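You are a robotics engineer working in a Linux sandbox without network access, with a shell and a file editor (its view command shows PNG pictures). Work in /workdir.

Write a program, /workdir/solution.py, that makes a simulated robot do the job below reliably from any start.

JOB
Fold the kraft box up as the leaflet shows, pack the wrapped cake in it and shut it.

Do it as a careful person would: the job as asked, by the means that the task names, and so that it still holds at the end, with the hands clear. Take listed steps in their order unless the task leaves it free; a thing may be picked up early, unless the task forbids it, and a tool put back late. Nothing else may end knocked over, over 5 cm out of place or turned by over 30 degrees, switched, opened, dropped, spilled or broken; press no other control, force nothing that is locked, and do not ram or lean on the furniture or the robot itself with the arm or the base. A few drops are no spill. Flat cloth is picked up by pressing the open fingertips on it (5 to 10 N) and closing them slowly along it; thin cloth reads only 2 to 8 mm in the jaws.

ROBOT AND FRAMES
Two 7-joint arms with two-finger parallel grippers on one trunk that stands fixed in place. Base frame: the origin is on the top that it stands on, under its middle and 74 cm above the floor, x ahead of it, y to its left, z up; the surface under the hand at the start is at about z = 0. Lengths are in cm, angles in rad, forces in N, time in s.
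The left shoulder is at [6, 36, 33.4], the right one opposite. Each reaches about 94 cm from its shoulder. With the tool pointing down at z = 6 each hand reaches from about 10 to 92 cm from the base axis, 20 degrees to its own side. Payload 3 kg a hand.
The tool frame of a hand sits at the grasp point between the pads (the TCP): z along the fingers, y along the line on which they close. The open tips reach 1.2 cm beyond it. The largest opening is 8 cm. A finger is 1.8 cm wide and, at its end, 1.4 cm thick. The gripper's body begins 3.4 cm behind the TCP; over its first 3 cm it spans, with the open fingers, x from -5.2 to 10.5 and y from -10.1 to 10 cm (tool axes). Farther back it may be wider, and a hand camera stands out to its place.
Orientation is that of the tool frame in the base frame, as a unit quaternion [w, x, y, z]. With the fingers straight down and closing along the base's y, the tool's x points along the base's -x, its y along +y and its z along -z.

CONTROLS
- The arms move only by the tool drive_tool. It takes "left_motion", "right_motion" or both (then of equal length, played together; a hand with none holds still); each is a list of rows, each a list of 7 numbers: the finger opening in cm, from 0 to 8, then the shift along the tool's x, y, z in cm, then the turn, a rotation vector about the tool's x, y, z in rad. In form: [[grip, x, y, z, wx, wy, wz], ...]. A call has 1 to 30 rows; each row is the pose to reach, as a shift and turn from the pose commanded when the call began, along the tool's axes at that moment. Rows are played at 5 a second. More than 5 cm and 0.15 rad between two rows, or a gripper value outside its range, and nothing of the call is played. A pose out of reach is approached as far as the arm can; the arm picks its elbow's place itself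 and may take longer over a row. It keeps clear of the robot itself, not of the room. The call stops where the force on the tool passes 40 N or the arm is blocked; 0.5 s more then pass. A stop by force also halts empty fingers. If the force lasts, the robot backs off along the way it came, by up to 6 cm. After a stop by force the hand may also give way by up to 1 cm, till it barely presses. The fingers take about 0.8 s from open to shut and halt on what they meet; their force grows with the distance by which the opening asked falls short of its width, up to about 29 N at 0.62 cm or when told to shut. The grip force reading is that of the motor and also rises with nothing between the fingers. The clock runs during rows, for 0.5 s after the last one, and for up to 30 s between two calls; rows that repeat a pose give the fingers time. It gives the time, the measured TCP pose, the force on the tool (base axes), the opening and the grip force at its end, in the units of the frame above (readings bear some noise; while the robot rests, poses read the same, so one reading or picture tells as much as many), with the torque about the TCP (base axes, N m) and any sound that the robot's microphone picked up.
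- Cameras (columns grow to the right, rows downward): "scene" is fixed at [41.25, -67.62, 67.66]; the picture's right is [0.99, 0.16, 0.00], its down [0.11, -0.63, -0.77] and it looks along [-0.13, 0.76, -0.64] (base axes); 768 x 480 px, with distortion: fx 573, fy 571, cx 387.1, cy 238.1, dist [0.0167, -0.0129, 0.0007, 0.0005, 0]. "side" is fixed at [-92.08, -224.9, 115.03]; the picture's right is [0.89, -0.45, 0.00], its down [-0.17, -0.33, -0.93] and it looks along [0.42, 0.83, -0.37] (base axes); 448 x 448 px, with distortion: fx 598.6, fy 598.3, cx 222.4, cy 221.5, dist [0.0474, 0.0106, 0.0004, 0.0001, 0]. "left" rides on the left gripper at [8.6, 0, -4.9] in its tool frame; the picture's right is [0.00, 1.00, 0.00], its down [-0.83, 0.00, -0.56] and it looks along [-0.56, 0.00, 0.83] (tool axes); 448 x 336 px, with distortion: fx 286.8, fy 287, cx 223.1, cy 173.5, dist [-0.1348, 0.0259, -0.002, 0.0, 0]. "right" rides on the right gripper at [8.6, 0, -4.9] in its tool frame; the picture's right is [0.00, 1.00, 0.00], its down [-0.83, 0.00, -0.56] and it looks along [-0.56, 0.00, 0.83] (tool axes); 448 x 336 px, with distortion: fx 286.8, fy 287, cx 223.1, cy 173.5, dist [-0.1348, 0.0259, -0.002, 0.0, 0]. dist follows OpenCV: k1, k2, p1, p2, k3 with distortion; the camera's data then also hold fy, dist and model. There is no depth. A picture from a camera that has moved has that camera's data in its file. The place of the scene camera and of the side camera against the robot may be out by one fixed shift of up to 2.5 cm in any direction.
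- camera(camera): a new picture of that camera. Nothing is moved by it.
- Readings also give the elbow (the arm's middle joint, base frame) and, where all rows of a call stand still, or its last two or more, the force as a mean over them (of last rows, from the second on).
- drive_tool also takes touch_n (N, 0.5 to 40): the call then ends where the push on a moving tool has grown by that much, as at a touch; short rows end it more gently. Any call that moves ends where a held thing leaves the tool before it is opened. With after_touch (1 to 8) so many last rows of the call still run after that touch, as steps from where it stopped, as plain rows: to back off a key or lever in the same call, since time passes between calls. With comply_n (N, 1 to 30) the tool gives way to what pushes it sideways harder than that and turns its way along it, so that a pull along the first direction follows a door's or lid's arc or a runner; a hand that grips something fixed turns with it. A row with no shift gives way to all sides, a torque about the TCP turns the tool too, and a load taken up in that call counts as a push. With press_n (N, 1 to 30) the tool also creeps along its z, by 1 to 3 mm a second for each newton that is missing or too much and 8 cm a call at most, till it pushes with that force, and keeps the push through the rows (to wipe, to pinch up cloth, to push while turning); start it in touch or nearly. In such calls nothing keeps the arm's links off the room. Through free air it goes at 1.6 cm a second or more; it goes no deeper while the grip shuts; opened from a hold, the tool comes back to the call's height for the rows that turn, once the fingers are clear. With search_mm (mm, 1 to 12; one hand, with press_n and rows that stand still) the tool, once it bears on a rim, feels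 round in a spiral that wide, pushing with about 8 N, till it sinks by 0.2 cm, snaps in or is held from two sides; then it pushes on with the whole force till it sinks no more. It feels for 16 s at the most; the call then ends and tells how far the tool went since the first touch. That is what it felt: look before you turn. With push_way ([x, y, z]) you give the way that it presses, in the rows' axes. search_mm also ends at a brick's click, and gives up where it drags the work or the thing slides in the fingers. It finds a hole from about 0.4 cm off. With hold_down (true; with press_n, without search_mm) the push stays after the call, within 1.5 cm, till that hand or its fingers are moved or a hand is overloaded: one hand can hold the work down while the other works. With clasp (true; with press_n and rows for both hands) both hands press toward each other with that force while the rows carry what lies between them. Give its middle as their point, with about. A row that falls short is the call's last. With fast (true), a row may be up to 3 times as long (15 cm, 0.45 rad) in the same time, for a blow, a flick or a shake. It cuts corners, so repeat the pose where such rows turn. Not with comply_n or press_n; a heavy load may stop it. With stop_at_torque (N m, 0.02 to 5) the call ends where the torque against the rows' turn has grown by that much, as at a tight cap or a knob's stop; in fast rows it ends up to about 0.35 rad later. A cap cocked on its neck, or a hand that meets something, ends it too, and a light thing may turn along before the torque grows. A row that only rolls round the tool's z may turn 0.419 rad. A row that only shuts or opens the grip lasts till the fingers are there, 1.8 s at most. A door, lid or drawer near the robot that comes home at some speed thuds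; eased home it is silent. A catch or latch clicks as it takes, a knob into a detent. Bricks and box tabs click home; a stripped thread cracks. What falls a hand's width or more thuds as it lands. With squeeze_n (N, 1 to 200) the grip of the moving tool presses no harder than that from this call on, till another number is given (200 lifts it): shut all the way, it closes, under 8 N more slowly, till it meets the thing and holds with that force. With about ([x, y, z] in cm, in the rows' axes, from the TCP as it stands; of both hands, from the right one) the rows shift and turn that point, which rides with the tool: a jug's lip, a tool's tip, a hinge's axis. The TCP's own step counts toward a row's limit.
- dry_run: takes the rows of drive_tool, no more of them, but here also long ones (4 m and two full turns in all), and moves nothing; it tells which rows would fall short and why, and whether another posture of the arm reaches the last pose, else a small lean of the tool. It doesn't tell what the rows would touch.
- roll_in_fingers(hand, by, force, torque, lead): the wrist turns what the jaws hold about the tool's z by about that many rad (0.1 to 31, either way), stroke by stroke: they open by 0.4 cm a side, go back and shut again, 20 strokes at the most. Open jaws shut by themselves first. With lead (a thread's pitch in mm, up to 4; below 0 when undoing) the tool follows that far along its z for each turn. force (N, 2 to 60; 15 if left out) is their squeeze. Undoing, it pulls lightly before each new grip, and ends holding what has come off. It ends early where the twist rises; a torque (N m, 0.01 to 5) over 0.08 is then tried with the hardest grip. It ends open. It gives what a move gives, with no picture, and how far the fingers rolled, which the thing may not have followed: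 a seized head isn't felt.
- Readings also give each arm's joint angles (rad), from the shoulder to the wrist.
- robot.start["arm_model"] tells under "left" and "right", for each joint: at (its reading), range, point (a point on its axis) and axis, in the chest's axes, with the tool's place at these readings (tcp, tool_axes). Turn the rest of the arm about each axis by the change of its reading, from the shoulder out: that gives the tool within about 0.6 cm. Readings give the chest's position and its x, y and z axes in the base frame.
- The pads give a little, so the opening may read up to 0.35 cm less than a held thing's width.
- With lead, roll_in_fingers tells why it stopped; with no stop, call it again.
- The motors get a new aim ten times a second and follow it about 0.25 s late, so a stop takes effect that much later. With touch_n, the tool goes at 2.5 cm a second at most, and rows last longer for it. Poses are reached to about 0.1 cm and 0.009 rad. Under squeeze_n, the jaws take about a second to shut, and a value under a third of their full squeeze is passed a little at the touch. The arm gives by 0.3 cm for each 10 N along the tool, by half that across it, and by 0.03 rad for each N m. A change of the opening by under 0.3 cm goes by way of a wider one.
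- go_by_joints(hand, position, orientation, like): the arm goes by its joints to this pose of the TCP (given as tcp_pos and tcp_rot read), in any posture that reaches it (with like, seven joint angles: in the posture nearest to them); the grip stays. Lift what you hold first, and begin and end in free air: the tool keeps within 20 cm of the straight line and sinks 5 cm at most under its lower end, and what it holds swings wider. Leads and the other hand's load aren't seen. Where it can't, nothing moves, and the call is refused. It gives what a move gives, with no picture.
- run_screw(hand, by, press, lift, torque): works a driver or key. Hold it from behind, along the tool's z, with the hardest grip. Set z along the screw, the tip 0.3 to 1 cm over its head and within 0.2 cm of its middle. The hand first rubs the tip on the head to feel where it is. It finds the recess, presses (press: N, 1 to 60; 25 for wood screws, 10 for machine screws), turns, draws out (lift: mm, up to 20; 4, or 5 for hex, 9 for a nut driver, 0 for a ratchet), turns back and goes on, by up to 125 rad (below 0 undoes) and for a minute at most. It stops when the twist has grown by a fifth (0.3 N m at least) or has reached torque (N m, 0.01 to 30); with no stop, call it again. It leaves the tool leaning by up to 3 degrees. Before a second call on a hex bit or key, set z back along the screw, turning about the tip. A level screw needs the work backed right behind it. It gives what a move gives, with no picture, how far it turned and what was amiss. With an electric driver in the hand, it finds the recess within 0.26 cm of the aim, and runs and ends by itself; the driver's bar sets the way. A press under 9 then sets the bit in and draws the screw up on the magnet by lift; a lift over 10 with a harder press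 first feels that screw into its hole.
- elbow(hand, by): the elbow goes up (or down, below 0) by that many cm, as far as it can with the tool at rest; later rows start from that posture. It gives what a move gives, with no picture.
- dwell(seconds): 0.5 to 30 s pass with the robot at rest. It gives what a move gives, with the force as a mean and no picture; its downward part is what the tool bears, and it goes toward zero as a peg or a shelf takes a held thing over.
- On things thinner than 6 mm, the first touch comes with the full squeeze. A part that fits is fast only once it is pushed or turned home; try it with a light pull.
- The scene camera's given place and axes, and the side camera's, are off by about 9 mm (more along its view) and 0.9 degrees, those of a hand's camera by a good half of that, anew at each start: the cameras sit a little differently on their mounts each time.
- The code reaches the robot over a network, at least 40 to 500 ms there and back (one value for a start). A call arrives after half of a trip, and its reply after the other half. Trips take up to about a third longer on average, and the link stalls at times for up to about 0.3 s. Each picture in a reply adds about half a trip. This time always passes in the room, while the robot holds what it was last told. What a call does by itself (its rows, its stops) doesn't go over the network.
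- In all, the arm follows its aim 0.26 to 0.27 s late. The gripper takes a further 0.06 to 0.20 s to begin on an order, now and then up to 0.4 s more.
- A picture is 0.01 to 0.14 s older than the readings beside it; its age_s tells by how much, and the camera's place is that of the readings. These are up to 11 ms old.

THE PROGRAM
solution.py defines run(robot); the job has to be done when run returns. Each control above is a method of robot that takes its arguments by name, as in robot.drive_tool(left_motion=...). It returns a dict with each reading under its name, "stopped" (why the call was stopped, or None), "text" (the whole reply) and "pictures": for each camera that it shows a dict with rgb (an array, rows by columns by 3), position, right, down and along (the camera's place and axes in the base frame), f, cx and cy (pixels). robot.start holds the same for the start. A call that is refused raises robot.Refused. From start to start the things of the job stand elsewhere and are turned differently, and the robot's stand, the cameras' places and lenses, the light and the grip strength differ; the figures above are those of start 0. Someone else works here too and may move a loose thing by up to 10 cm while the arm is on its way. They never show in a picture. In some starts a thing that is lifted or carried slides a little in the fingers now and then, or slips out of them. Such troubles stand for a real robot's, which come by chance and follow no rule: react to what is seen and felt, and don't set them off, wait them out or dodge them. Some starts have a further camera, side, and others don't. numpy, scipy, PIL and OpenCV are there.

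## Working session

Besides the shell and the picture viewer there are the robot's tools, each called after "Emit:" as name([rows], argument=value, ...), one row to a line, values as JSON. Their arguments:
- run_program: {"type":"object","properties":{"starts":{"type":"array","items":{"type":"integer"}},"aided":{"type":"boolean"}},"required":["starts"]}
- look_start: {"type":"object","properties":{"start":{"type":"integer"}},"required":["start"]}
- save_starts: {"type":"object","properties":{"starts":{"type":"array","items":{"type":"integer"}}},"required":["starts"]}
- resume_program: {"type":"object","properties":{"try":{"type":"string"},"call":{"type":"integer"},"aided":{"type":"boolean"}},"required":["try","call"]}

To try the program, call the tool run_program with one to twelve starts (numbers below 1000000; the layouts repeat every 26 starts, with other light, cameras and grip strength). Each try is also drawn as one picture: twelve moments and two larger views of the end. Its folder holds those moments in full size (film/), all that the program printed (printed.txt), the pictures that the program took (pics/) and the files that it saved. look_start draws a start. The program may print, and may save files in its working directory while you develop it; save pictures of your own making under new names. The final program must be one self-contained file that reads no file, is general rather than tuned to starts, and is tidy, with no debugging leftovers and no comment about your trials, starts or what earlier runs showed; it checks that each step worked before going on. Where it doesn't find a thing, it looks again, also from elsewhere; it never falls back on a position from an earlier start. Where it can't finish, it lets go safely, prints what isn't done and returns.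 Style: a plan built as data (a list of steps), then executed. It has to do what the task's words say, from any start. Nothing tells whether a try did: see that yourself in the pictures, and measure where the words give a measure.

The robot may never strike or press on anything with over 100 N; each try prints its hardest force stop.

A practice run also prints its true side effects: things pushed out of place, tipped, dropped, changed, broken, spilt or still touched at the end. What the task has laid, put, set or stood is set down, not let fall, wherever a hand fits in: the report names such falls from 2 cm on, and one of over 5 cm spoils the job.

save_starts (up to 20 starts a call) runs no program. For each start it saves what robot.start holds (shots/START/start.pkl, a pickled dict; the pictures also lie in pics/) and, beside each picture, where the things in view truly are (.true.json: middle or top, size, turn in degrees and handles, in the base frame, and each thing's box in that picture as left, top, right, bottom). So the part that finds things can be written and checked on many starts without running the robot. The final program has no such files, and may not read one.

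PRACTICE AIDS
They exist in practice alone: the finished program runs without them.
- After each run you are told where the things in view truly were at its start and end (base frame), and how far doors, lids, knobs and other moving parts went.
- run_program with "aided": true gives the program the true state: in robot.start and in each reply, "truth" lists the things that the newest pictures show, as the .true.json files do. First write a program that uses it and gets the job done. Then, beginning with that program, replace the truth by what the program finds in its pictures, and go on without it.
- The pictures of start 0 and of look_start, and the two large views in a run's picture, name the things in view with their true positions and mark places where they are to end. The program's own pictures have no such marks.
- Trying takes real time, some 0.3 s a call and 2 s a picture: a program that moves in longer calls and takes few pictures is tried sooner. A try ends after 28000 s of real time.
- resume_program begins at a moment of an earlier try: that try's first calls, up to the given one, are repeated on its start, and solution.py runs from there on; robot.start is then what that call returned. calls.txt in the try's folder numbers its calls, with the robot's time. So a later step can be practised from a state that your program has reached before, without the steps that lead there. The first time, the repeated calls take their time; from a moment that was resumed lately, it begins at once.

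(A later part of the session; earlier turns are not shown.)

```bash
cd /workdir; cat chain.py diag.py; cat chain_all.txt | cut -c1-200
```

```text
from diag import *
def nearest(r,jobs):
    out=[]
    for job,w in product(jobs,SIDE):
        g=(OTHER[w],job['grasp']) if job['grasp'] else None
        live=np.flatnonzero(np.isfinite(r.cost[r.layer(g)]))
        if len(live):
            sp=r.room.fold_room(r.places[live],r.room.card_room(r.places[live],card_points(*job['states'])),job,w,r.state,-4); i=sp.argmax(); out.append((sp[i],r.places[live[i]],job,w))
    out.sort(key=lambda x:-x[0])
    return ''.join('\n      %.1f %s %s %s %s'%(sp,(p*[1,1,57.3]).round(),w,j['choice'],why(r.room,p,j,w,r.state)) for sp,p,j,w in out[:2])+' least %.1f card %.1f'%(r.least,r.card_room(r.places[r.start][None])[0])
N=int(sys.argv[1])
for s in map(int,sys.argv[2:]):
    room,place=room_of(s); state={}; held=None; print('==',s,place[:2],np.degrees(place[2]).round()); T=time.process_time(); takes=0
    for _,b,*ch in PLAN[:N]:
      while variants(b,state,*ch):
        r=Routes(room,place,state,held); jobs=variants(b,state,*ch); name=b.__name__
        try: job,w,legs,spare=choose(r,jobs); place=legs[-1][1][-1] if legs else place
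        except Failed: print(name,'NONE',np.isfinite(r.cost[0]).sum(),nearest(r,jobs)); job=jobs[0]; state={**state,**job['after']}; held=None; continue
        takes+=sum(g!=held for g,p in legs)
        print('%-10s %-5s %s spare %.1f'%(name,w,np.r_[place[:2],np.degrees(wrap(place[2]))].round(),spare),job['choice'],[(g[0][0]+str(g[1][0])[0],len(p)) for g,p in legs],why(room,place,job,w,state) if spare<1.3 else '',flush=True)
        state={**state,**job['after']}; held=(OTHER[w],job['grasp']) if job['grasp'] else None
        if b is lower_cake: room=room.without_cake()
    print('takes',takes,'cpu %.0f'%(time.process_time()-T))
from feas import *
def why(room,place,job,worker,state):
    hands={'work':worker,'hold':OTHER[worker]}; P=place[None]; out={}
    def put(k,v): out[k]=min(out.get(k,99),round(float(v),1))
    pts=card_points(*job['states']); X=placed(P,pts)
    put('card/things',0.6+0.8*room.things_gap(X).min()); put('card/body',1+0.8*body_gap(X[:,pts[:,2]>0.5]).min(initial=99)); put('table',room.on_table(P,job['ground'])[0])
    for fr in key_frames(job['moves'],{'hold':grasp_way(state,job['grasp'])} if job['grasp'] else {}):
        S=dict(room.parked)
        for r,w in fr.items():
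            h=hands[r]; q,sp,s=posture(h,*posed(place,*w[:2])); S[h]=s
            m=np.minimum((q-LOWEST)*LEVER,(HIGHEST-q)*LEVER)
            put(r+(' q%d'%(m.argmin()+1) if m.min()<sp+1e-6 else ' swing'),sp)
            b=(body_gap(s,SIDE[h])-RADII)[:-2]; put(r+' body%d'%b.argmin(),b.min()); put(r+' things',(room.things_gap(s)-RADII).min())
        put('arms',arm_gap(S['left'],S['right'],RADII+SWAY))
    return {k:v for k,v in sorted(out.items(),key=lambda x:x[1]) if v<min(out.values())+1.2}
def draw(room,place,state,name,extra=()):
    im=np.full((700,900,3),255,np.uint8); px=lambda P:np.c_[450-5*np.atleast_2d(P)[:,1],420-5*np.atleast_2d(P)[:,0]].astype(np.int32)
    for s in (1,-1): cv2.circle(im,tuple(map(int,px(vec(6,36*s))[0])),46,(0,0,0))
    cv2.circle(im,(450,420),27,(0,0,0))
    for e in room.edges: cv2.line(im,(0,420-5*e),(900,420-5*e),(150,150,150))
    for pl_,sz,c in ((room.tray,TRAY,(0,150,0)),(room.leaflet,LEAFLET,(200,0,0))):
        cv2.polylines(im,[px(placed(pl_,np.pad(rect(-sz[0]/2,sz[0]/2,-sz[1]/2,sz[1]/2),((0,0),(0,1)))))],True,c)
    for p,c in ((place,(0,100,200)),*extra):
        for k in folded(state).values(): cv2.polylines(im,[px(placed(p,k))],True,c)
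    return im
if __name__=='__main__':
  ims=[]
  for s in map(int,sys.argv[1:]):
    room,place=room_of(s); state={'front':59,'tuck':63}
    G=np.stack(np.meshgrid(np.arange(-4,41,2.),np.arange(-31,31,2.),rad(np.arange(0,360,10)),indexing='ij'),-1).reshape(-1,3)
    jobs=variants(raise_walls,state,*PLAN[2][1:]); card=room.card_room(G,card_points(*jobs[0]['states'])); res=[]
    for job,w in product(jobs,SIDE):
        sp=room.fold_room(G,card,job,w,-1,state); i=sp.argmax(); res.append((sp[i],G[i],job,w))
    res.sort(key=lambda r:-r[0]); print('==',s)
    for sp,p,job,w in res[:4]: print('  %.1f'%sp,(p*[1,1,57.3]).round(),w,job['choice'],why(room,p,job,w,state))
    ims.append(draw(room,place,state,s,[(res[0][1],(0,0,255))])[100:600,100:800])
  while len(ims)%2: ims.append(0*ims[0])
  cv2.imwrite('pics/diag.png',np.vstack([np.hstack(ims[i:i+2]) for i in range(0,len(ims),2)]))
== 24 [ 2.2 19.7] -118.0
lift_flap NONE 49 
      -0.9 [  -4.   16. -118.] right ('tuck', 1, 1, (-30, 40, -1, 3.5)) {'hold q4': -0.9, 'hold body10': -0.6}
      -1.0 [   2.   30. -118.] left ('tuck', 1, -1, (55, 25, -1, 0)) {'arms': -7.9} least 0.3 card 3.9
lift_flap NONE 677 
      -1.0 [ -4.  18. -98.] left ('front', 1, -1, (30, 40, -1, 0)) {'arms': -2.0, 'work q1': -1.0}
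      -1.1 [ -4.  16. -98.] left ('front', 1, -1, (30, 40, -1, -3.5)) {'arms': -1.8, 'work body10': -1.1, 'hold body22': -0.7} least 0.3 card 4.6
raise_walls left  [  34.  -22. -158.] spare 0.4 ((0, 0, 1), 3.5, 1) [('rt', 37)] {'card/things': 0.4, 'hold things': 0.5}
turn_ear   left  [  30.  -30. -168.] spare 1.9 ((0, 0, 1), 'front', -1, -1) [('rt', 8)] 
turn_ear   left  [  30.  -24. -158.] spare 1.3 ((0, 0, 1), 'back', -1, 1) [('rt', 6)] 
turn_ear   left  [  34.  -20. -178.] spare 0.7 ((0, 0, 1), 'front', 1, -1) [('rt', 15)] {'card/things': 0.7}
turn_ear   left  [ 32. -14. 162.] spare 1.3 ((-1, 25, -1), 'back', 1, 1) [('rt', 3), ('rt', 7)] 
roll_side  left  [ 20. -20. -98.] spare 1.3 ((0, 0, 1), -1, -1) [('rt', 3), ('lf', 15), ('rt', 21)] 
roll_side  left  [ 40. -24. 142.] spare 1.3 ((-1, 25, -1), 1, 1) [('rt', 24), ('rt', 7)] {'work swing': 1.4, 'work things': 1.6, 'work q6': 2.5}
lower_cake left  [ 34. -24. 172.] spare 2.7 (1,) [('rt', 8)] 
fold_wing NONE 3083 
      -1.3 [ 12.   4. 312.] right ((0, 0, -1), 1, -1) {'work things': -1.3, 'work swing': -0.8}
      -2.2 [ 18. -22. 242.] left ((0, 0, 1), -1, -1) {'work swing': -2.2, 'work things': -1.9, 'work q7': -1.1} least 0.3 card 3.3
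fold_wing NONE 3692 
      -2.1 [ 34. -20. 362.] right ((0, 0, 1), -1, -1) {'work swing': -2.1, 'work q4': -1.9, 'arms': -1.9}
      -2.1 [ 34. -20. 362.] right ((0, 0, -1), -1, -1) {'work swing': -2.1, 'work q4': -1.9, 'arms': -1.9} least 0.3 card 7.6
shut_lid   right [ 40. -26.  32.] spare 2.5 (-1,) [('rf', 30)] 
takes 6 cpu 72
== 2 [ 11.3 -17.8] 115.0
lift_flap  right [ 21. -12. 115.] spare 0.4 ('front', -1, 1, (-30, 40, -1, 3.5)) [('l0', 9)] {'hold swing': 0.4, 'arms': 0.4, 'card/things': 0.9, 'hold body22': 1.0, 'table': 1.5}
lift_flap  right [  23.  -12. -165.] spare 0.4 ('tuck', -1, 1, (0, 25, 1, 0)) [('rf', 16)] {'table': 0.4, 'work q4': 0.7}
raise_walls left  [  21.  -12. -155.] spare 1.5 ((-1, 25, -1), -3.5, 1) [('rt', 4)] 
turn_ear   left  [  21.  -12. -125.] spare 2.6 ((-1, 25, -1), 'front', -1, 1) [('rt', 7)] 
turn_ear   left  [  21.   -4. -125.] spare 2.0 ((-1, 25, -1), 'back', 1, -1) [('rt', 7)] 
turn_ear   left  [  21.   -4. -125.] spare 2.0 ((1, 25, 1), 'back', -1, 1) [('rt', 1), ('rt', 1)] 
turn_ear   right [21. -6. -5.] spare 2.2 ((1, 25, -1), 'front', 1, -1) [('rt', 17), ('lt', 14)] 
roll_side  right [ 21.  -6. -15.] spare 2.1 ((1, 25, -1), 1, 1) [('lt', 3)] 
roll_side  left  [  21.  -10. -155.] spare 2.2 ((-1, 25, -1), -1, -1) [('lt', 8), ('rt', 23)] 
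lower_cake left  [  21.  -10. -155.] spare 2.3 (1,) [('rt', 1)] 
fold_wing  left  [  21.  -24. -135.] spare 1.6 ((1, 25, 1), -1, -1) [('rf', 12), ('rt', 1)] 
fold_wing  right [ 23. -12. -65.] spare 1.0 ((-1, 25, 1), 1, -1) [('rt', 1), ('rf', 17), ('lt', 1)] {'hold swing': 1.2, 'table': 1.5, 'arms': 1.6}
shut_lid   left  [ 23. -12. -85.] spare 3.2 (-1,) [('lt', 1), ('lf', 5)] 
takes 11 cpu 43
== 7 [ 10.7 -17.4] 100.0
lift_flap  right [ 21. -15. 100.] spare -0.3 ('front', 0, 1, (-55, 25, 1, 3.5)) [('l0', 8)] {'arms': -0.1, 'card/things': 0.6, 'hold body15': 1.0}
lift_flap  right [  21.  -19. -160.] spare 0.6 ('tuck', -1, 1, (0, 25, 1, 0)) [('lf', 20)] {'table': 0.6, 'hold body22': 1.5}
raise_walls left  [  23.   -7. -170.] spare 1.6 ((-1, 25, -1), -3.5, 1) [('rt', 10)] 
turn_ear   left  [  21.   -3. -170.] spare 2.3 ((-1, 25, -1), 'front', -1, -1) [('rt', 4)] 
turn_ear   left  [  23.   -3. -150.] spare 1.0 ((-1, 25, -1), 'back', 1, 1) [('rt', 6)] {'work q7': 1.0, 'table': 1.1, 'work body22': 1.5, 'work body15': 1.5, 'work body19': 2.1}
turn_ear   left  [  21.   -7. -140.] spare 1.8 ((0, 0, 1), 'back', -1, 1) [('rt', 5), ('rt', 3)] 
turn_ear   right [23. -9.  0.] spare 1.9 ((1, 25, -1), 'front', 1, -1) [('rt', 22), ('lt', 12)] 
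roll_side  right [ 21.  -5. -10.] spare 2.0 ((1, 25, -1), 1, 1) [('lt', 5)] 
roll_side  left  [  19.   -7. -150.] spare 2.3 ((-1, 25, -1), -1, -1) [('lt', 8), ('rt', 29)] 
lower_cake left  [  21.   -7. -150.] spare 2.6 (1,) [('rt', 3)] 
fold_wing  left  [  23.   -7. -130.] spare 1.4 ((1, 25, 1), -1, -1) [('rf', 5), ('rt', 1)] 
fold_wing  right [ 23. -11. -70.] spare 1.1 ((-1, 25, 1), 1, -1) [('rt', 1), ('lf', 14), ('lt', 1)] {'arms': 1.6, 'work swing': 1.9, 'table': 2.5}
shut_lid   left  [ 23.  -9. -70.] spare 2.5 (-1,) [('lt', 1), ('lf', 3)] 
takes 11 cpu 42
== 10 [  9.9 -14.8] 87.0
lift_flap  right [ 18. -15.  87.] spare 0.1 ('front', 1, 1, (-55, 25, -1, 0)) [('l0', 7)] {'hold q6': 0.1, 'hold body16': 0.7}
lift_flap  right [  16.  -21. -153.] spare 0.3 ('tuck', -1, 1, (0, 25, 1, 0)) [('lf', 9), ('rf', 17)] {'table': 0.3, 'hold body3': 0.5, 'work q4': 0.5, 'hold body19': 0.5}
raise_walls left  [  20.  -11. -153.] spare 1.3 ((-1, 25, -1), -3.5, 1) [('rt', 9)] 
turn_ear   left  [  20.  -11. -123.] spare 2.5 ((-1, 25, -1), 'front', -1, 1) [('rt', 7)] 
turn_ear   left  [  20.   -5. -113.] spare 2.6 ((-1, 25, -1), 'back', 1, -1) [('rt', 6)] 
turn_ear   left  [  20.   -5. -113.] spare 3.1 ((1, 25, 1), 'back', -1, 1) [('rt', 1), ('rt', 1)] 
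turn_ear   right [20. -5. -3.] spare 2.2 ((1, 25, -1), 'front', 1, -1) [('rt', 5), ('lt', 21)] 
roll_side  right [ 20.  -5. -13.] spare 2.2 ((1, 25, -1), 1, 1) [('lt', 3)] 
roll_side  left  [  16.   -7. -143.] spare 2.2 ((-1, 25, -1), -1, -1) [('lt', 18), ('rt', 13)] 
lower_cake left  [  18.   -7. -143.] spare 2.1 (-1,) [('rt', 3)] 
fold_wing  left  [  20.    9. -133.] spare 1.3 ((1, 25, 1), -1, -1) [('rf', 16), ('rt', 1)] {'hold swing': 1.6, 'arms': 1.6, 'table': 2.1}
fold_wing  right [ 20.  -7. -43.] spare 1.5 ((-1, 25, 1), 1, -1) [('rt', 1), ('rf', 20), ('lf', 6), ('lt', 1)] 
shut_lid   left  [ 22. -11. -83.] spare 2.4 (-1,) [('lt', 1), ('lf', 10)] 
takes 13 cpu 50
== 23 [ 12.8 -19. ] 109.0
lift_flap  left  [ 19. -15. 109.] spare -0.3 ('front', 0, 1, (-30, 40, -1, 3.5)) [('l0', 6)] {'hold q4': -0.3, 'hold body19': -0.2, 'hold swing': 0.1, 'arms': 0.7}
lift_flap  right [  21.  -19. -161.] spare 1.0 ('tuck', -1, 1, (0, 25, 1, 0)) [('lf', 19)] {'table': 1.0, 'hold body22': 1.5, 'work q4': 1.6}
raise_walls left  [  23.   -7. -171.] spare 1.6 ((-1, 25, -1), -3.5, 1) [('rt', 10)] 
turn_ear   left  [  21.   -5. -171.] spare 2.1 ((-1, 25, -1), 'front', -1, -1) [('rt', 3)] 
turn_ear   left  [  23.   -5. -111.] spare 2.3 ((-1, 25, -1), 'back', 1, -1) [('rt', 14)] 
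turn_ear   left  [  23.   -5. -111.] spare 2.3 ((1, 25, 1), 'back', -1, 1) [('rt', 1), ('rt', 1)] 
turn_ear   right [23. -9. -1.] spare 2.1 ((1, 25, -1), 'front', 1, -1) [('rt', 21), ('lt', 7)] 
roll_side  right [ 21.  -5. -11.] spare 2.1 ((1, 25, -1), 1, 1) [('lt', 5)] 
roll_side  left  [  19.   -7. -151.] spare 2.4 ((-1, 25, -1), -1, -1) [('lt', 8), ('rt', 26)] 
lower_cake left  [  19.   -7. -151.] spare 2.7 (1,) [('rt', 1)] 
fold_wing  left  [  23.   -7. -131.] spare 1.2 ((1, 25, 1), -1, -1) [('rf', 6), ('rt', 1)] {'table': 1.2, 'arms': 1.6, 'work swing': 2.1}
fold_wing  right [ 23. -11. -71.] spare 1.2 ((-1, 25, 1), 1, -1) [('rt', 1), ('lf', 14), ('lt', 1)] {'work swing': 1.4, 'arms': 1.6, 'table': 2.5}
shut_lid   left  [ 23. -11. -71.] spare 1.1 (-1,) [('lt', 1)] {'work body19': 1.1}
takes 10 cpu 52
== 0 [13.4 13. ] -93.0
lift_flap  left  [  7.  17. -93.] spare 1.5 ('tuck', 0.5, -1, (55, 25, 1, -3.5)) [('r0', 6)] 
lift_flap  right [23. 19. -3.] spare 2.5 ('front', 1, 1, (-30, 40, -1, 0)) [('lt', 21)] 
raise_walls right [ 23.  13. -23.] spare 2.2 ((1, 25, -1), 3.5, 1) [('lt', 7)] 
turn_ear   right [ 23.   9. -13.] spare 2.3 ((1, 25, -1), 'front', 1, -1) [('lt', 5)] 
turn_ear   right [ 25.   5. -23.] spare 2.1 ((1, 25, -1), 'back', -1, 1) [('lt', 5)] 
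turn_ear   right [ 25.   5. -33.] spare 1.8 ((0, 0, -1), 'back', 1, 1) [('lt', 3), ('lt', 1)] 
turn_ear   right [ 29.  -5. -43.] spare 2.0 ((0, 0, -1), 'front', -1, -1) [('lt', 9)] 
roll_side  right [ 29.  -5. -43.] spare 2.6 ((0, 0, -1), 1, 1) [('lt', 1)] 
roll_side  left  [  23.   -3. -133.] spare 2.1 ((0, 0, 1), -1, -1) [('lt', 3), ('rt', 20)] 
lower_cake right [  23.   -3. -133.] spare 2.1 (1,) [('rt', 1)] 
fold_wing  left  [  23.    9. -113.] spare 1.6 ((1, 25, 1), -1, -1) [('rf', 10), ('rt', 1)] 
fold_wing  right [  27.   15. -143.] spare 1.6 ((-1, 25, 1), 1, -1) [('rt', 1), ('rf', 9), ('lt', 1)] 
shut_lid   right [  31.   13. -153.] spare 2.4 (1,) [('lt', 1), ('rf', 5)] 
takes 10 cpu 67
== 1 [ 18.3 -20.4] -99.0
lift_flap  right [ 10. -20. -99.] spare 1.2 ('tuck', 0, -1, (-55, 25, 1, 3.5)) [('l0', 7)] {'arms': 1.2, 'hold body22': 1.5}
lift_flap  left  [  22.  -20. -179.] spare 2.1 ('front', -1, 1, (30, 40, -1, 0)) [('rt', 18)] 
raise_walls left  [  22.  -10. -159.] spare 1.8 ((-1, 25, -1), -3.5, 1) [('rt', 9)] 
turn_ear   left  [  22.  -10. -119.] spare 2.4 ((-1, 25, -1), 'front', -1, 1) [('rt', 9)] 
turn_ear   left  [  20.   -4. -119.] spare 2.3 ((-1, 25, -1), 'back', 1, -1) [('rt', 6)] 
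turn_ear   left  [  16.   -4. -119.] spare 2.5 ((1, 25, 1), 'back', -1, 1) [('rt', 4), ('rt', 1)] 
turn_ear   left  [ 20.   4. -49.] spare 2.2 ((1, 25, 1), 'front', 1, 1) [('rt', 18)] 
roll_side  right [ 18.   4. -39.] spare 2.1 ((1, 25, -1), 1, 1) [('rt', 4), ('lt', 1)] 
roll_side  left  [  24.    4. -129.] spare 2.8 ((0, 0, 1), -1, -1) [('lt', 3), ('rt', 19)] 
lower_cake left  [  24.    4. -139.] spare 3.0 (1,) [('rt', 3)] 
fold_wing  left  [  24.   10. -109.] spare 1.1 ((1, 25, 1), -1, -1) [('rf', 10), ('rt', 1)] {'work swing': 1.1, 'hold things': 1.5, 'arms': 1.6}
fold_wing  right [  28.   14. -149.] spare 1.4 ((-1, 25, -1), 1, -1) [('rt', 1), ('rf', 10), ('lt', 1)] 
shut_lid   right [  30.   12. -159.] spare 2.8 (1,) [('lt', 1), ('rf', 4)] 
takes 11 cpu 72
== 4 [ 13.6 -17.1] 62.0
lift_flap  right [ 22. -15.  62.] spare 0.8 ('front', 0.5, 1, (30, 40, -1, 0)) [('l0', 7)] {'hold swing': 0.9, 'hold body22': 0.9, 'table': 1.4}
lift_flap  right [  24.  -19. -168.] spare 0.6 ('tuck', -1, 1, (30, 40, -1, 0)) [('lf', 26)] {'work things': 0.6, 'table': 0.7, 'arms': 1.1, 'hold body19': 1.5, 'work q4': 1.6}
raise_walls left  [  22.  -13. -138.] spare 1.8 ((-1, 25, -1), -3.5, 1) [('rt', 8)] 
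turn_ear   left  [  20.  -13. -128.] spare 2.4 ((-1, 25, -1), 'front', -1, 1) [('rt', 4)] 
turn_ear   left  [  22.   -5. -118.] spare 2.2 ((-1, 25, -1), 'back', 1, -1) [('rt', 7)] 
turn_ear   left  [  22.   -5. -118.] spare 3.1 ((1, 25, 1), 'back', -1, 1) [('rt', 1), ('rt', 1)] 
turn_ear   right [22. -7.  2.] spare 3.0 ((1, 25, -1), 'front', 1, -1) [('rt', 17), ('lt', 12)] 
roll_side  right [ 20.  -5. -18.] spare 2.2 ((1, 25, -1), 1, 1) [('lt', 6)] 
roll_side  left  [  22.   -9. -158.] spare 2.2 ((-1, 25, -1), -1, -1) [('lt', 7), ('rt', 25)] 
lower_cake left  [  22.   -9. -158.] spare 2.2 (1,) [('rt', 1)] 
fold_wing  left  [  22.    5. -138.] spare 1.6 ((1, 25, 1), -1, -1) [('rf', 12), ('rt', 1)] 
fold_wing  right [ 24.   1. -58.] spare 0.8 ((-1, 25, 1), 1, -1) [('rt', 1), ('rf', 17), ('lt', 1)] {'table': 0.8, 'work swing': 1.0, 'arms': 1.6}
shut_lid   left  [ 22.   1. -58.] spare 2.5 (-1,) [('lt', 1), ('rf', 3)] 
takes 11 cpu 47
== 6 [ 9.5 19.4] 60.0
lift_flap  right [22.  1. 60.] spare 1.6 ('front', 0.5, 1, (0, 40, -1, 0)) [('r0', 7), ('r0', 10)] 
lift_flap  left  [ 20.  19. -20.] spare 1.0 ('tuck', 1, 1, (0, 25, 1, 0)) [('rf', 21)] {'work q4': 1.0, 'hold body22': 1.3, 'table': 1.8}
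raise_walls right [ 22.  13. -40.] spare 1.9 ((1, 25, -1), 3.5, 1) [('lt', 7)] 
turn_ear   right [ 22.  13. -60.] spare 3.0 ((1, 25, -1), 'front', 1, 1) [('lt', 5)] 
turn_ear   right [ 22.   3. -60.] spare 2.9 ((1, 25, -1), 'back', -1, -1) [('lt', 8)] 
turn_ear   right [ 22.   3. -60.] spare 3.0 ((-1, 25, 1), 'back', 1, 1) [('lt', 1), ('lt', 1)] 
turn_ear   right [  20.    1. -120.] spare 2.0 ((-1, 25, 1), 'front', -1, 1) [('lt', 13)] 
roll_side  left  [  20.    1. -150.] spare 2.3 ((-1, 25, -1), -1, -1) [('lt', 3), ('rt', 5)] 
roll_side  right [ 20.   1. -40.] spare 2.1 ((1, 25, -1), 1, 1) [('rt', 7), ('lt', 16)] 
lower_cake left  [ 20.   1. -40.] spare 2.7 (1,) [('lt', 1)] 
fold_wing  right [ 22.   5. -50.] spare 1.6 ((-1, 25, 1), 1, -1) [('lf', 5), ('lt', 1)] 
fold_wing  left  [  22.   -7. -130.] spare 1.5 ((1, 25, 1), -1, -1) [('lt', 1), ('rf', 23), ('rt', 1)] 
shut_lid   right [  22.   -1. -130.] spare 2.6 (1,) [('rt', 1), ('rf', 6)] 
takes 12 cpu 68
== 14 [10.5 17.8] -57.0
lift_flap  left  [ 14.  30. -57.] spare 1.1 ('tuck', 0, 1, (30, 40, -1, -3.5)) [('r1', 11)] {'hold body3': 1.1, 'work things': 1.1, 'arms': 1.4}
lift_flap  right [ 18.  24. -17.] spare 0.6 ('front', 1, 1, (-30, 40, -1, 0)) [('lt', 7), ('lt', 6)] {'work body22': 0.9, 'hold q4': 1.6, 'card/things': 1.9, 'work q6': 1.9}
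raise_walls right [ 20.   8. -17.] spare 0.9 ((1, 25, -1), 3.5, -1) [('lt', 12)] {'card/body': 0.9, 'work q6': 1.0, 'work q4': 1.0, 'card/things': 1.2}
turn_ear   right [ 16.  12. -47.] spare 1.7 ((1, 25, -1), 'front', 1, 1) [('lt', 8)] 
turn_ear   right [ 20.   8. -37.] spare 1.8 ((0, 0, -1), 'back', 1, 1) [('lt', 4), ('lt', 6)] 
turn_ear   right [ 22.   2. -57.] spare 1.1 ((0, 0, -1), 'back', -1, -1) [('lt', 7)] {'arms': 1.1, 'card/things': 1.4, 'hold things': 1.5, 'work q7': 1.8}
turn_ear   left  [  20.   -0. -167.] spare 1.5 ((-1, 25, -1), 'front', -1, -1) [('lt', 4), ('rf', 27), ('rt', 12)] 
roll_side  right [ 16.   8. -37.] spare 2.0 ((1, 25, -1), 1, 1) [('rt', 17), ('lt', 24)] 
roll_side  left  [  14.    2. -147.] spare 0.4 ((-1, 25, -1), -1, -1) [('lt', 16), ('rt', 8)] {'card/body': 0.4}
lower_cake left  [  16.    2. -157.] spare 2.4 (-1,) [('rt', 4)] 
fold_wing  right [ 38. -10. 123.] spare 1.6 ((1, 25, 1), -1, -1) [('rf', 30), ('lt', 1)] 
fold_wing  left  [ 40. -18. 143.] spare 0.8 ((-1, 25, -1), 1, -1) [('lt', 1), ('lf', 8), ('rt', 1)] {'work body11': 1.0, 'work things': 1.1, 'work swing': 1.5, 'work body19': 1.5, 'arms': 1.6, 'hold q
shut_lid   left  [ 34. -22.  43.] spare 1.4 (1,) [('rt', 1), ('lf', 22)] 
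takes 14 cpu 49
== 16 [12.8 15.9] -79.0
lift_flap  left  [  7.  20. -79.] spare 0.7 ('tuck', -1, -1, (55, 25, 1, -3.5)) [('r0', 6)] {'hold body22': 0.7, 'work things': 0.7, 'arms': 1.1, 'hold body10': 1.1, 'work q4': 1.4}
lift_flap  right [21. 24. -9.] spare 1.6 ('front', 1, 1, (-30, 40, -1, 0)) [('lt', 20)] 
raise_walls right [25.  4.  1.] spare 1.5 ((1, 25, -1), 3.5, 1) [('lt', 15)] 
turn_ear   right [23.  4. -9.] spare 3.2 ((1, 25, -1), 'front', 1, -1) [('lt', 4)] 
turn_ear   right [ 27.   4. -29.] spare 2.2 ((1, 25, -1), 'back', -1, 1) [('lt', 7)] 
turn_ear   right [ 31.  -0. -19.] spare 1.2 ((1, 25, -1), 'front', -1, -1) [('lt', 6)] {'card/things': 1.2, 'work q4': 1.9}
turn_ear   right [ 29.  -4. -19.] spare 1.8 ((0, 0, -1), 'back', 1, 1) [('lt', 4), ('lt', 1)] 
roll_side  right [ 29.  -4. -39.] spare 2.5 ((0, 0, -1), 1, 1) [('lt', 5)] 
roll_side  right [ 35. -20. -59.] spare 1.8 ((0, 0, -1), -1, 1) [('lt', 28)] 
lower_cake left  [ 41. -30. -39.] spare 2.9 (1,) [('lt', 10)] 
fold_wing  right [ 41. -14.  11.] spare 1.6 ((1, 25, -1), -1, -1) [('rf', 17), ('lt', 1)] 
fold_wing  right [ 29.  -8. -59.] spare 1.6 ((-1, 25, 1), 1, -1) [('lt', 1), ('lf', 19), ('lt', 1)] 
shut_lid   left  [ 29.  -8. -19.] spare 2.9 (-1,) [('lt', 1), ('lf', 9)] 
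takes 9 cpu 66
== 17 [  7.9 -18.2] 51.0
lift_flap  right [ 22. -20.  51.] spare 1.8 ('front', 1, 1, (-55, 25, 1, 0)) [('l0', 13)] 
lift_flap  right [  20.  -20. -159.] spare 1.0 ('tuck', -1, 1, (0, 25, 1, 0)) [('lf', 16), ('rf', 15)] {'table': 1.0, 'hold body22': 1.0, 'work q4': 1.8, 'work things': 2.1}
raise_walls left  [  22.  -12. -139.] spare 1.7 ((-1, 25, -1), -3.5, 1) [('rt', 8)] 
turn_ear   left  [  22.  -12. -119.] spare 2.7 ((-1, 25, -1), 'front', -1, 1) [('rt', 5)] 
turn_ear   left  [  22.  -12. -119.] spare 2.7 ((1, 25, 1), 'back', -1, 1) [('rt', 1), ('rt', 1)] 
turn_ear   right [ 22. -14. -29.] spare 1.8 ((0, 0, -1), 'back', 1, 1) [('rt', 15), ('lt', 7)] 
turn_ear   right [22. -8.  1.] spare 2.3 ((1, 25, -1), 'front', 1, -1) [('lt', 3), ('lt', 8)] 
roll_side  right [ 22.  -8. -19.] spare 1.8 ((1, 25, -1), 1, 1) [('lt', 5)] 
roll_side  left  [  22.   -8. -159.] spare 2.1 ((-1, 25, -1), -1, -1) [('lt', 5), ('rt', 26)] 
lower_cake left  [  22.   -8. -159.] spare 2.1 (1,) [('rt', 1)] 
fold_wing  left  [  22.   -6. -129.] spare 1.4 ((1, 25, 1), -1, -1) [('rf', 7), ('rt', 1)] 
fold_wing  right [ 24. -10. -69.] spare 1.2 ((-1, 25, 1), 1, -1) [('rt', 1), ('lf', 14), ('lt', 1)] {'table': 1.2, 'arms': 1.6, 'work swing': 1.9}
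shut_lid   left  [ 24. -10. -69.] spare 1.2 (-1,) [('lt', 1)] {'table': 1.2, 'work body19': 1.8}
takes 12 cpu 46
== 19 [ 12.6 -16.9] 56.0
lift_flap  right [21. -9. 56.] spare 1.3 ('front', 1, 1, (0, 40, -1, 0)) [('l0', 9)] 
lift_flap  right [  23.  -19. -164.] spare 0.6 ('tuck', -1, 1, (0, 25, 1, 0)) [('lf', 30)] {'table': 0.6, 'hold body22': 1.2}
raise_walls left  [  23.   -7. -174.] spare 1.7 ((-1, 25, -1), -3.5, 1) [('rt', 10)] 
turn_ear   left  [  23.   -7. -174.] spare 2.0 ((-1, 25, -1), 'front', -1, -1) [('rt', 1)] 
turn_ear   left  [  21.  -11. -124.] spare 2.7 ((1, 25, 1), 'back', -1, 1) [('rt', 13), ('rt', 1)] 
turn_ear   left  [ 19.  -1. -44.] spare 1.3 ((1, 25, 1), 'front', 1, 1) [('rt', 24)] 
turn_ear   right [ 19.  -7. -44.] spare 1.8 ((0, 0, -1), 'back', 1, 1) [('rt', 6), ('lt', 3)] 
roll_side  right [ 21.  -5. -44.] spare 2.2 ((0, 0, -1), 1, 1) [('lt', 3)] 
roll_side  left  [  21.   -9. -154.] spare 2.3 ((-1, 25, -1), -1, -1) [('lt', 5), ('rt', 25)] 
lower_cake left  [  21.   -9. -154.] spare 2.4 (1,) [('rt', 1)] 
fold_wing  left  [  23.   -7. -134.] spare 1.4 ((1, 25, 1), -1, -1) [('rf', 6), ('rt', 1)] 
fold_wing  right [ 21.  -7. -44.] spare 1.6 ((-1, 25, 1), 1, -1) [('rt', 1), ('lf', 20), ('lt', 1)] 
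shut_lid   left  [ 23.  -7. -64.] spare 2.2 (-1,) [('lt', 1), ('lf', 5)] 
takes 11 cpu 46
== 21 [16.6 16.6] -82.0
lift_flap  left  [  9.  23. -82.] spare 1.2 ('tuck', 0, -1, (55, 25, 1, -3.5)) [('r0', 8)] {'hold body22': 1.2, 'arms': 1.2, 'work things': 1.5}
lift_flap  right [23. 21. -2.] spare 2.6 ('front', 1, 1, (-30, 40, -1, 0)) [('lt', 20)] 
raise_walls right [ 23.  11. -22.] spare 1.9 ((1, 25, -1), 3.5, 1) [('lt', 9)] 
turn_ear   right [ 23.   7. -12.] spare 2.7 ((1, 25, -1), 'front', 1, -1) [('lt', 6)] 
turn_ear   right [ 29.  -7. -32.] spare 2.1 ((1, 25, -1), 'back', -1, 1) [('lt', 15)] 
turn_ear   right [ 25.  -7. -32.] spare 1.8 ((0, 0, -1), 'back', 1, 1) [('lt', 4), ('lt', 1)] 
turn_ear   right [ 29.  -5. -42.] spare 1.7 ((0, 0, -1), 'front', -1, -1) [('lt', 5)] 
roll_side  right [ 29.  -5. -42.] spare 2.5 ((0, 0, -1), 1, 1) [('lt', 1)] 
roll_side  left  [  23.   -3. -132.] spare 2.4 ((0, 0, 1), -1, -1) [('lt', 3), ('rt', 20)] 
lower_cake right [  23.   -3. -132.] spare 2.4 (1,) [('rt', 1)] 
fold_wing  right [  31.   13. -152.] spare 1.6 ((-1, 25, -1), 1, -1) [('rf', 14), ('lt', 1)] 
fold_wing  right [ 37.   1. 128.] spare 1.6 ((1, 25, 1), -1, -1) [('lt', 1), ('rf', 19), ('lt', 1)] 
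shut_lid   right [  37.    1. -172.] spare 3.2 (1,) [('lt', 1), ('rf', 13)] 
takes 10 cpu 59
== 22 [10.7 18.4] 100.0
lift_flap  left  [ 21.  -2. 100.] spare 0.8 ('front', -1, 1, (30, 40, -1, 0)) [('l-', 18)] {'hold q4': 0.8, 'arms': 1.2, 'table': 1.3, 'hold body3': 1.4, 'hold body2': 1.8}
lift_flap  right [  21.  -14. -160.] spare 0.6 ('tuck', -1, 1, (0, 25, 1, 0)) [('rf', 22)] {'table': 0.6, 'work q4': 0.7}
raise_walls left  [  23.   -8. -170.] spare 1.6 ((-1, 25, -1), -3.5, 1) [('rt', 6)] 
turn_ear   left  [  21.   -4. -170.] spare 2.2 ((-1, 25, -1), 'front', -1, -1) [('rt', 4)] 
turn_ear   left  [  21.   -4. -120.] spare 3.1 ((-1, 25, -1), 'back', 1, -1) [('rt', 11)] 
turn_ear   left  [  21.   -4. -120.] spare 3.6 ((1, 25, 1), 'back', -1, 1) [('rt', 1), ('rt', 1)] 
turn_ear   left  [ 21.   2. -50.] spare 2.6 ((1, 25, 1), 'front', 1, 1) [('rt', 15)] 
roll_side  right [ 21.   2. -40.] spare 2.1 ((1, 25, -1), 1, 1) [('rt', 3), ('lt', 1)] 
roll_side  left  [  21.    2. -150.] spare 2.4 ((-1, 25, -1), -1, -1) [('lt', 7), ('rt', 16)] 
lower_cake left  [  21.    2. -150.] spare 3.1 (1,) [('rt', 1)] 
fold_wing  left  [  21.   -6. -130.] spare 1.4 ((1, 25, 1), -1, -1) [('rf', 8), ('rt', 1)] 
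fold_wing  right [ 23.   6. -50.] spare 1.4 ((-1, 25, 1), 1, -1) [('rt', 1), ('rf', 21), ('lt', 1)] 
shut_lid   right [ 23.   6. -90.] spare 2.2 (1,) [('lt', 1), ('lf', 9)] 
takes 11 cpu 65
== 25 [14.1 18.3] 113.0
lift_flap  left  [ 20.   0. 113.] spare 1.3 ('front', -1, 1, (0, 40, -1, 0)) [('l-', 14)] 
lift_flap  left  [ 22.  14. -17.] spare 0.6 ('tuck', 1, 1, (-30, 40, -1, 0)) [('lf', 27)] {'table': 0.6, 'work q4': 0.8, 'arms': 1.6}
raise_walls right [ 22.  12. -37.] spare 1.7 ((1, 25, -1), 3.5, 1) [('lt', 5)] 
turn_ear   right [ 22.  12. -57.] spare 2.3 ((1, 25, -1), 'front', 1, 1) [('lt', 5)] 
turn_ear   right [ 22.   4. -57.] spare 2.2 ((1, 25, -1), 'back', -1, -1) [('lt', 7)] 
turn_ear   right [ 22.   4. -57.] spare 2.3 ((-1, 25, 1), 'back', 1, 1) [('lt', 1), ('lt', 1)] 
turn_ear   right [  22.    0. -127.] spare 2.1 ((-1, 25, 1), 'front', -1, 1) [('lt', 15)] 
roll_side  left  [  20.    0. -147.] spare 2.4 ((-1, 25, -1), -1, -1) [('lt', 3), ('rt', 4)] 
roll_side  right [ 20.   0. -37.] spare 2.2 ((1, 25, -1), 1, 1) [('rt', 7), ('lt', 16)] 
lower_cake left  [ 20.   0. -37.] spare 2.8 (1,) [('lt', 1)] 
fold_wing  right [ 22.   6. -47.] spare 1.4 ((-1, 25, 1), 1, -1) [('rf', 6), ('lt', 1)] 
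fold_wing  left  [  22.    6. -137.] spare 1.6 ((1, 25, 1), -1, -1) [('lt', 1), ('rf', 19), ('rt', 1)] 
shut_lid   right [  22.    6. -137.] spare 1.4 (1,) [('rt', 1)] 
takes 10 cpu 68
```

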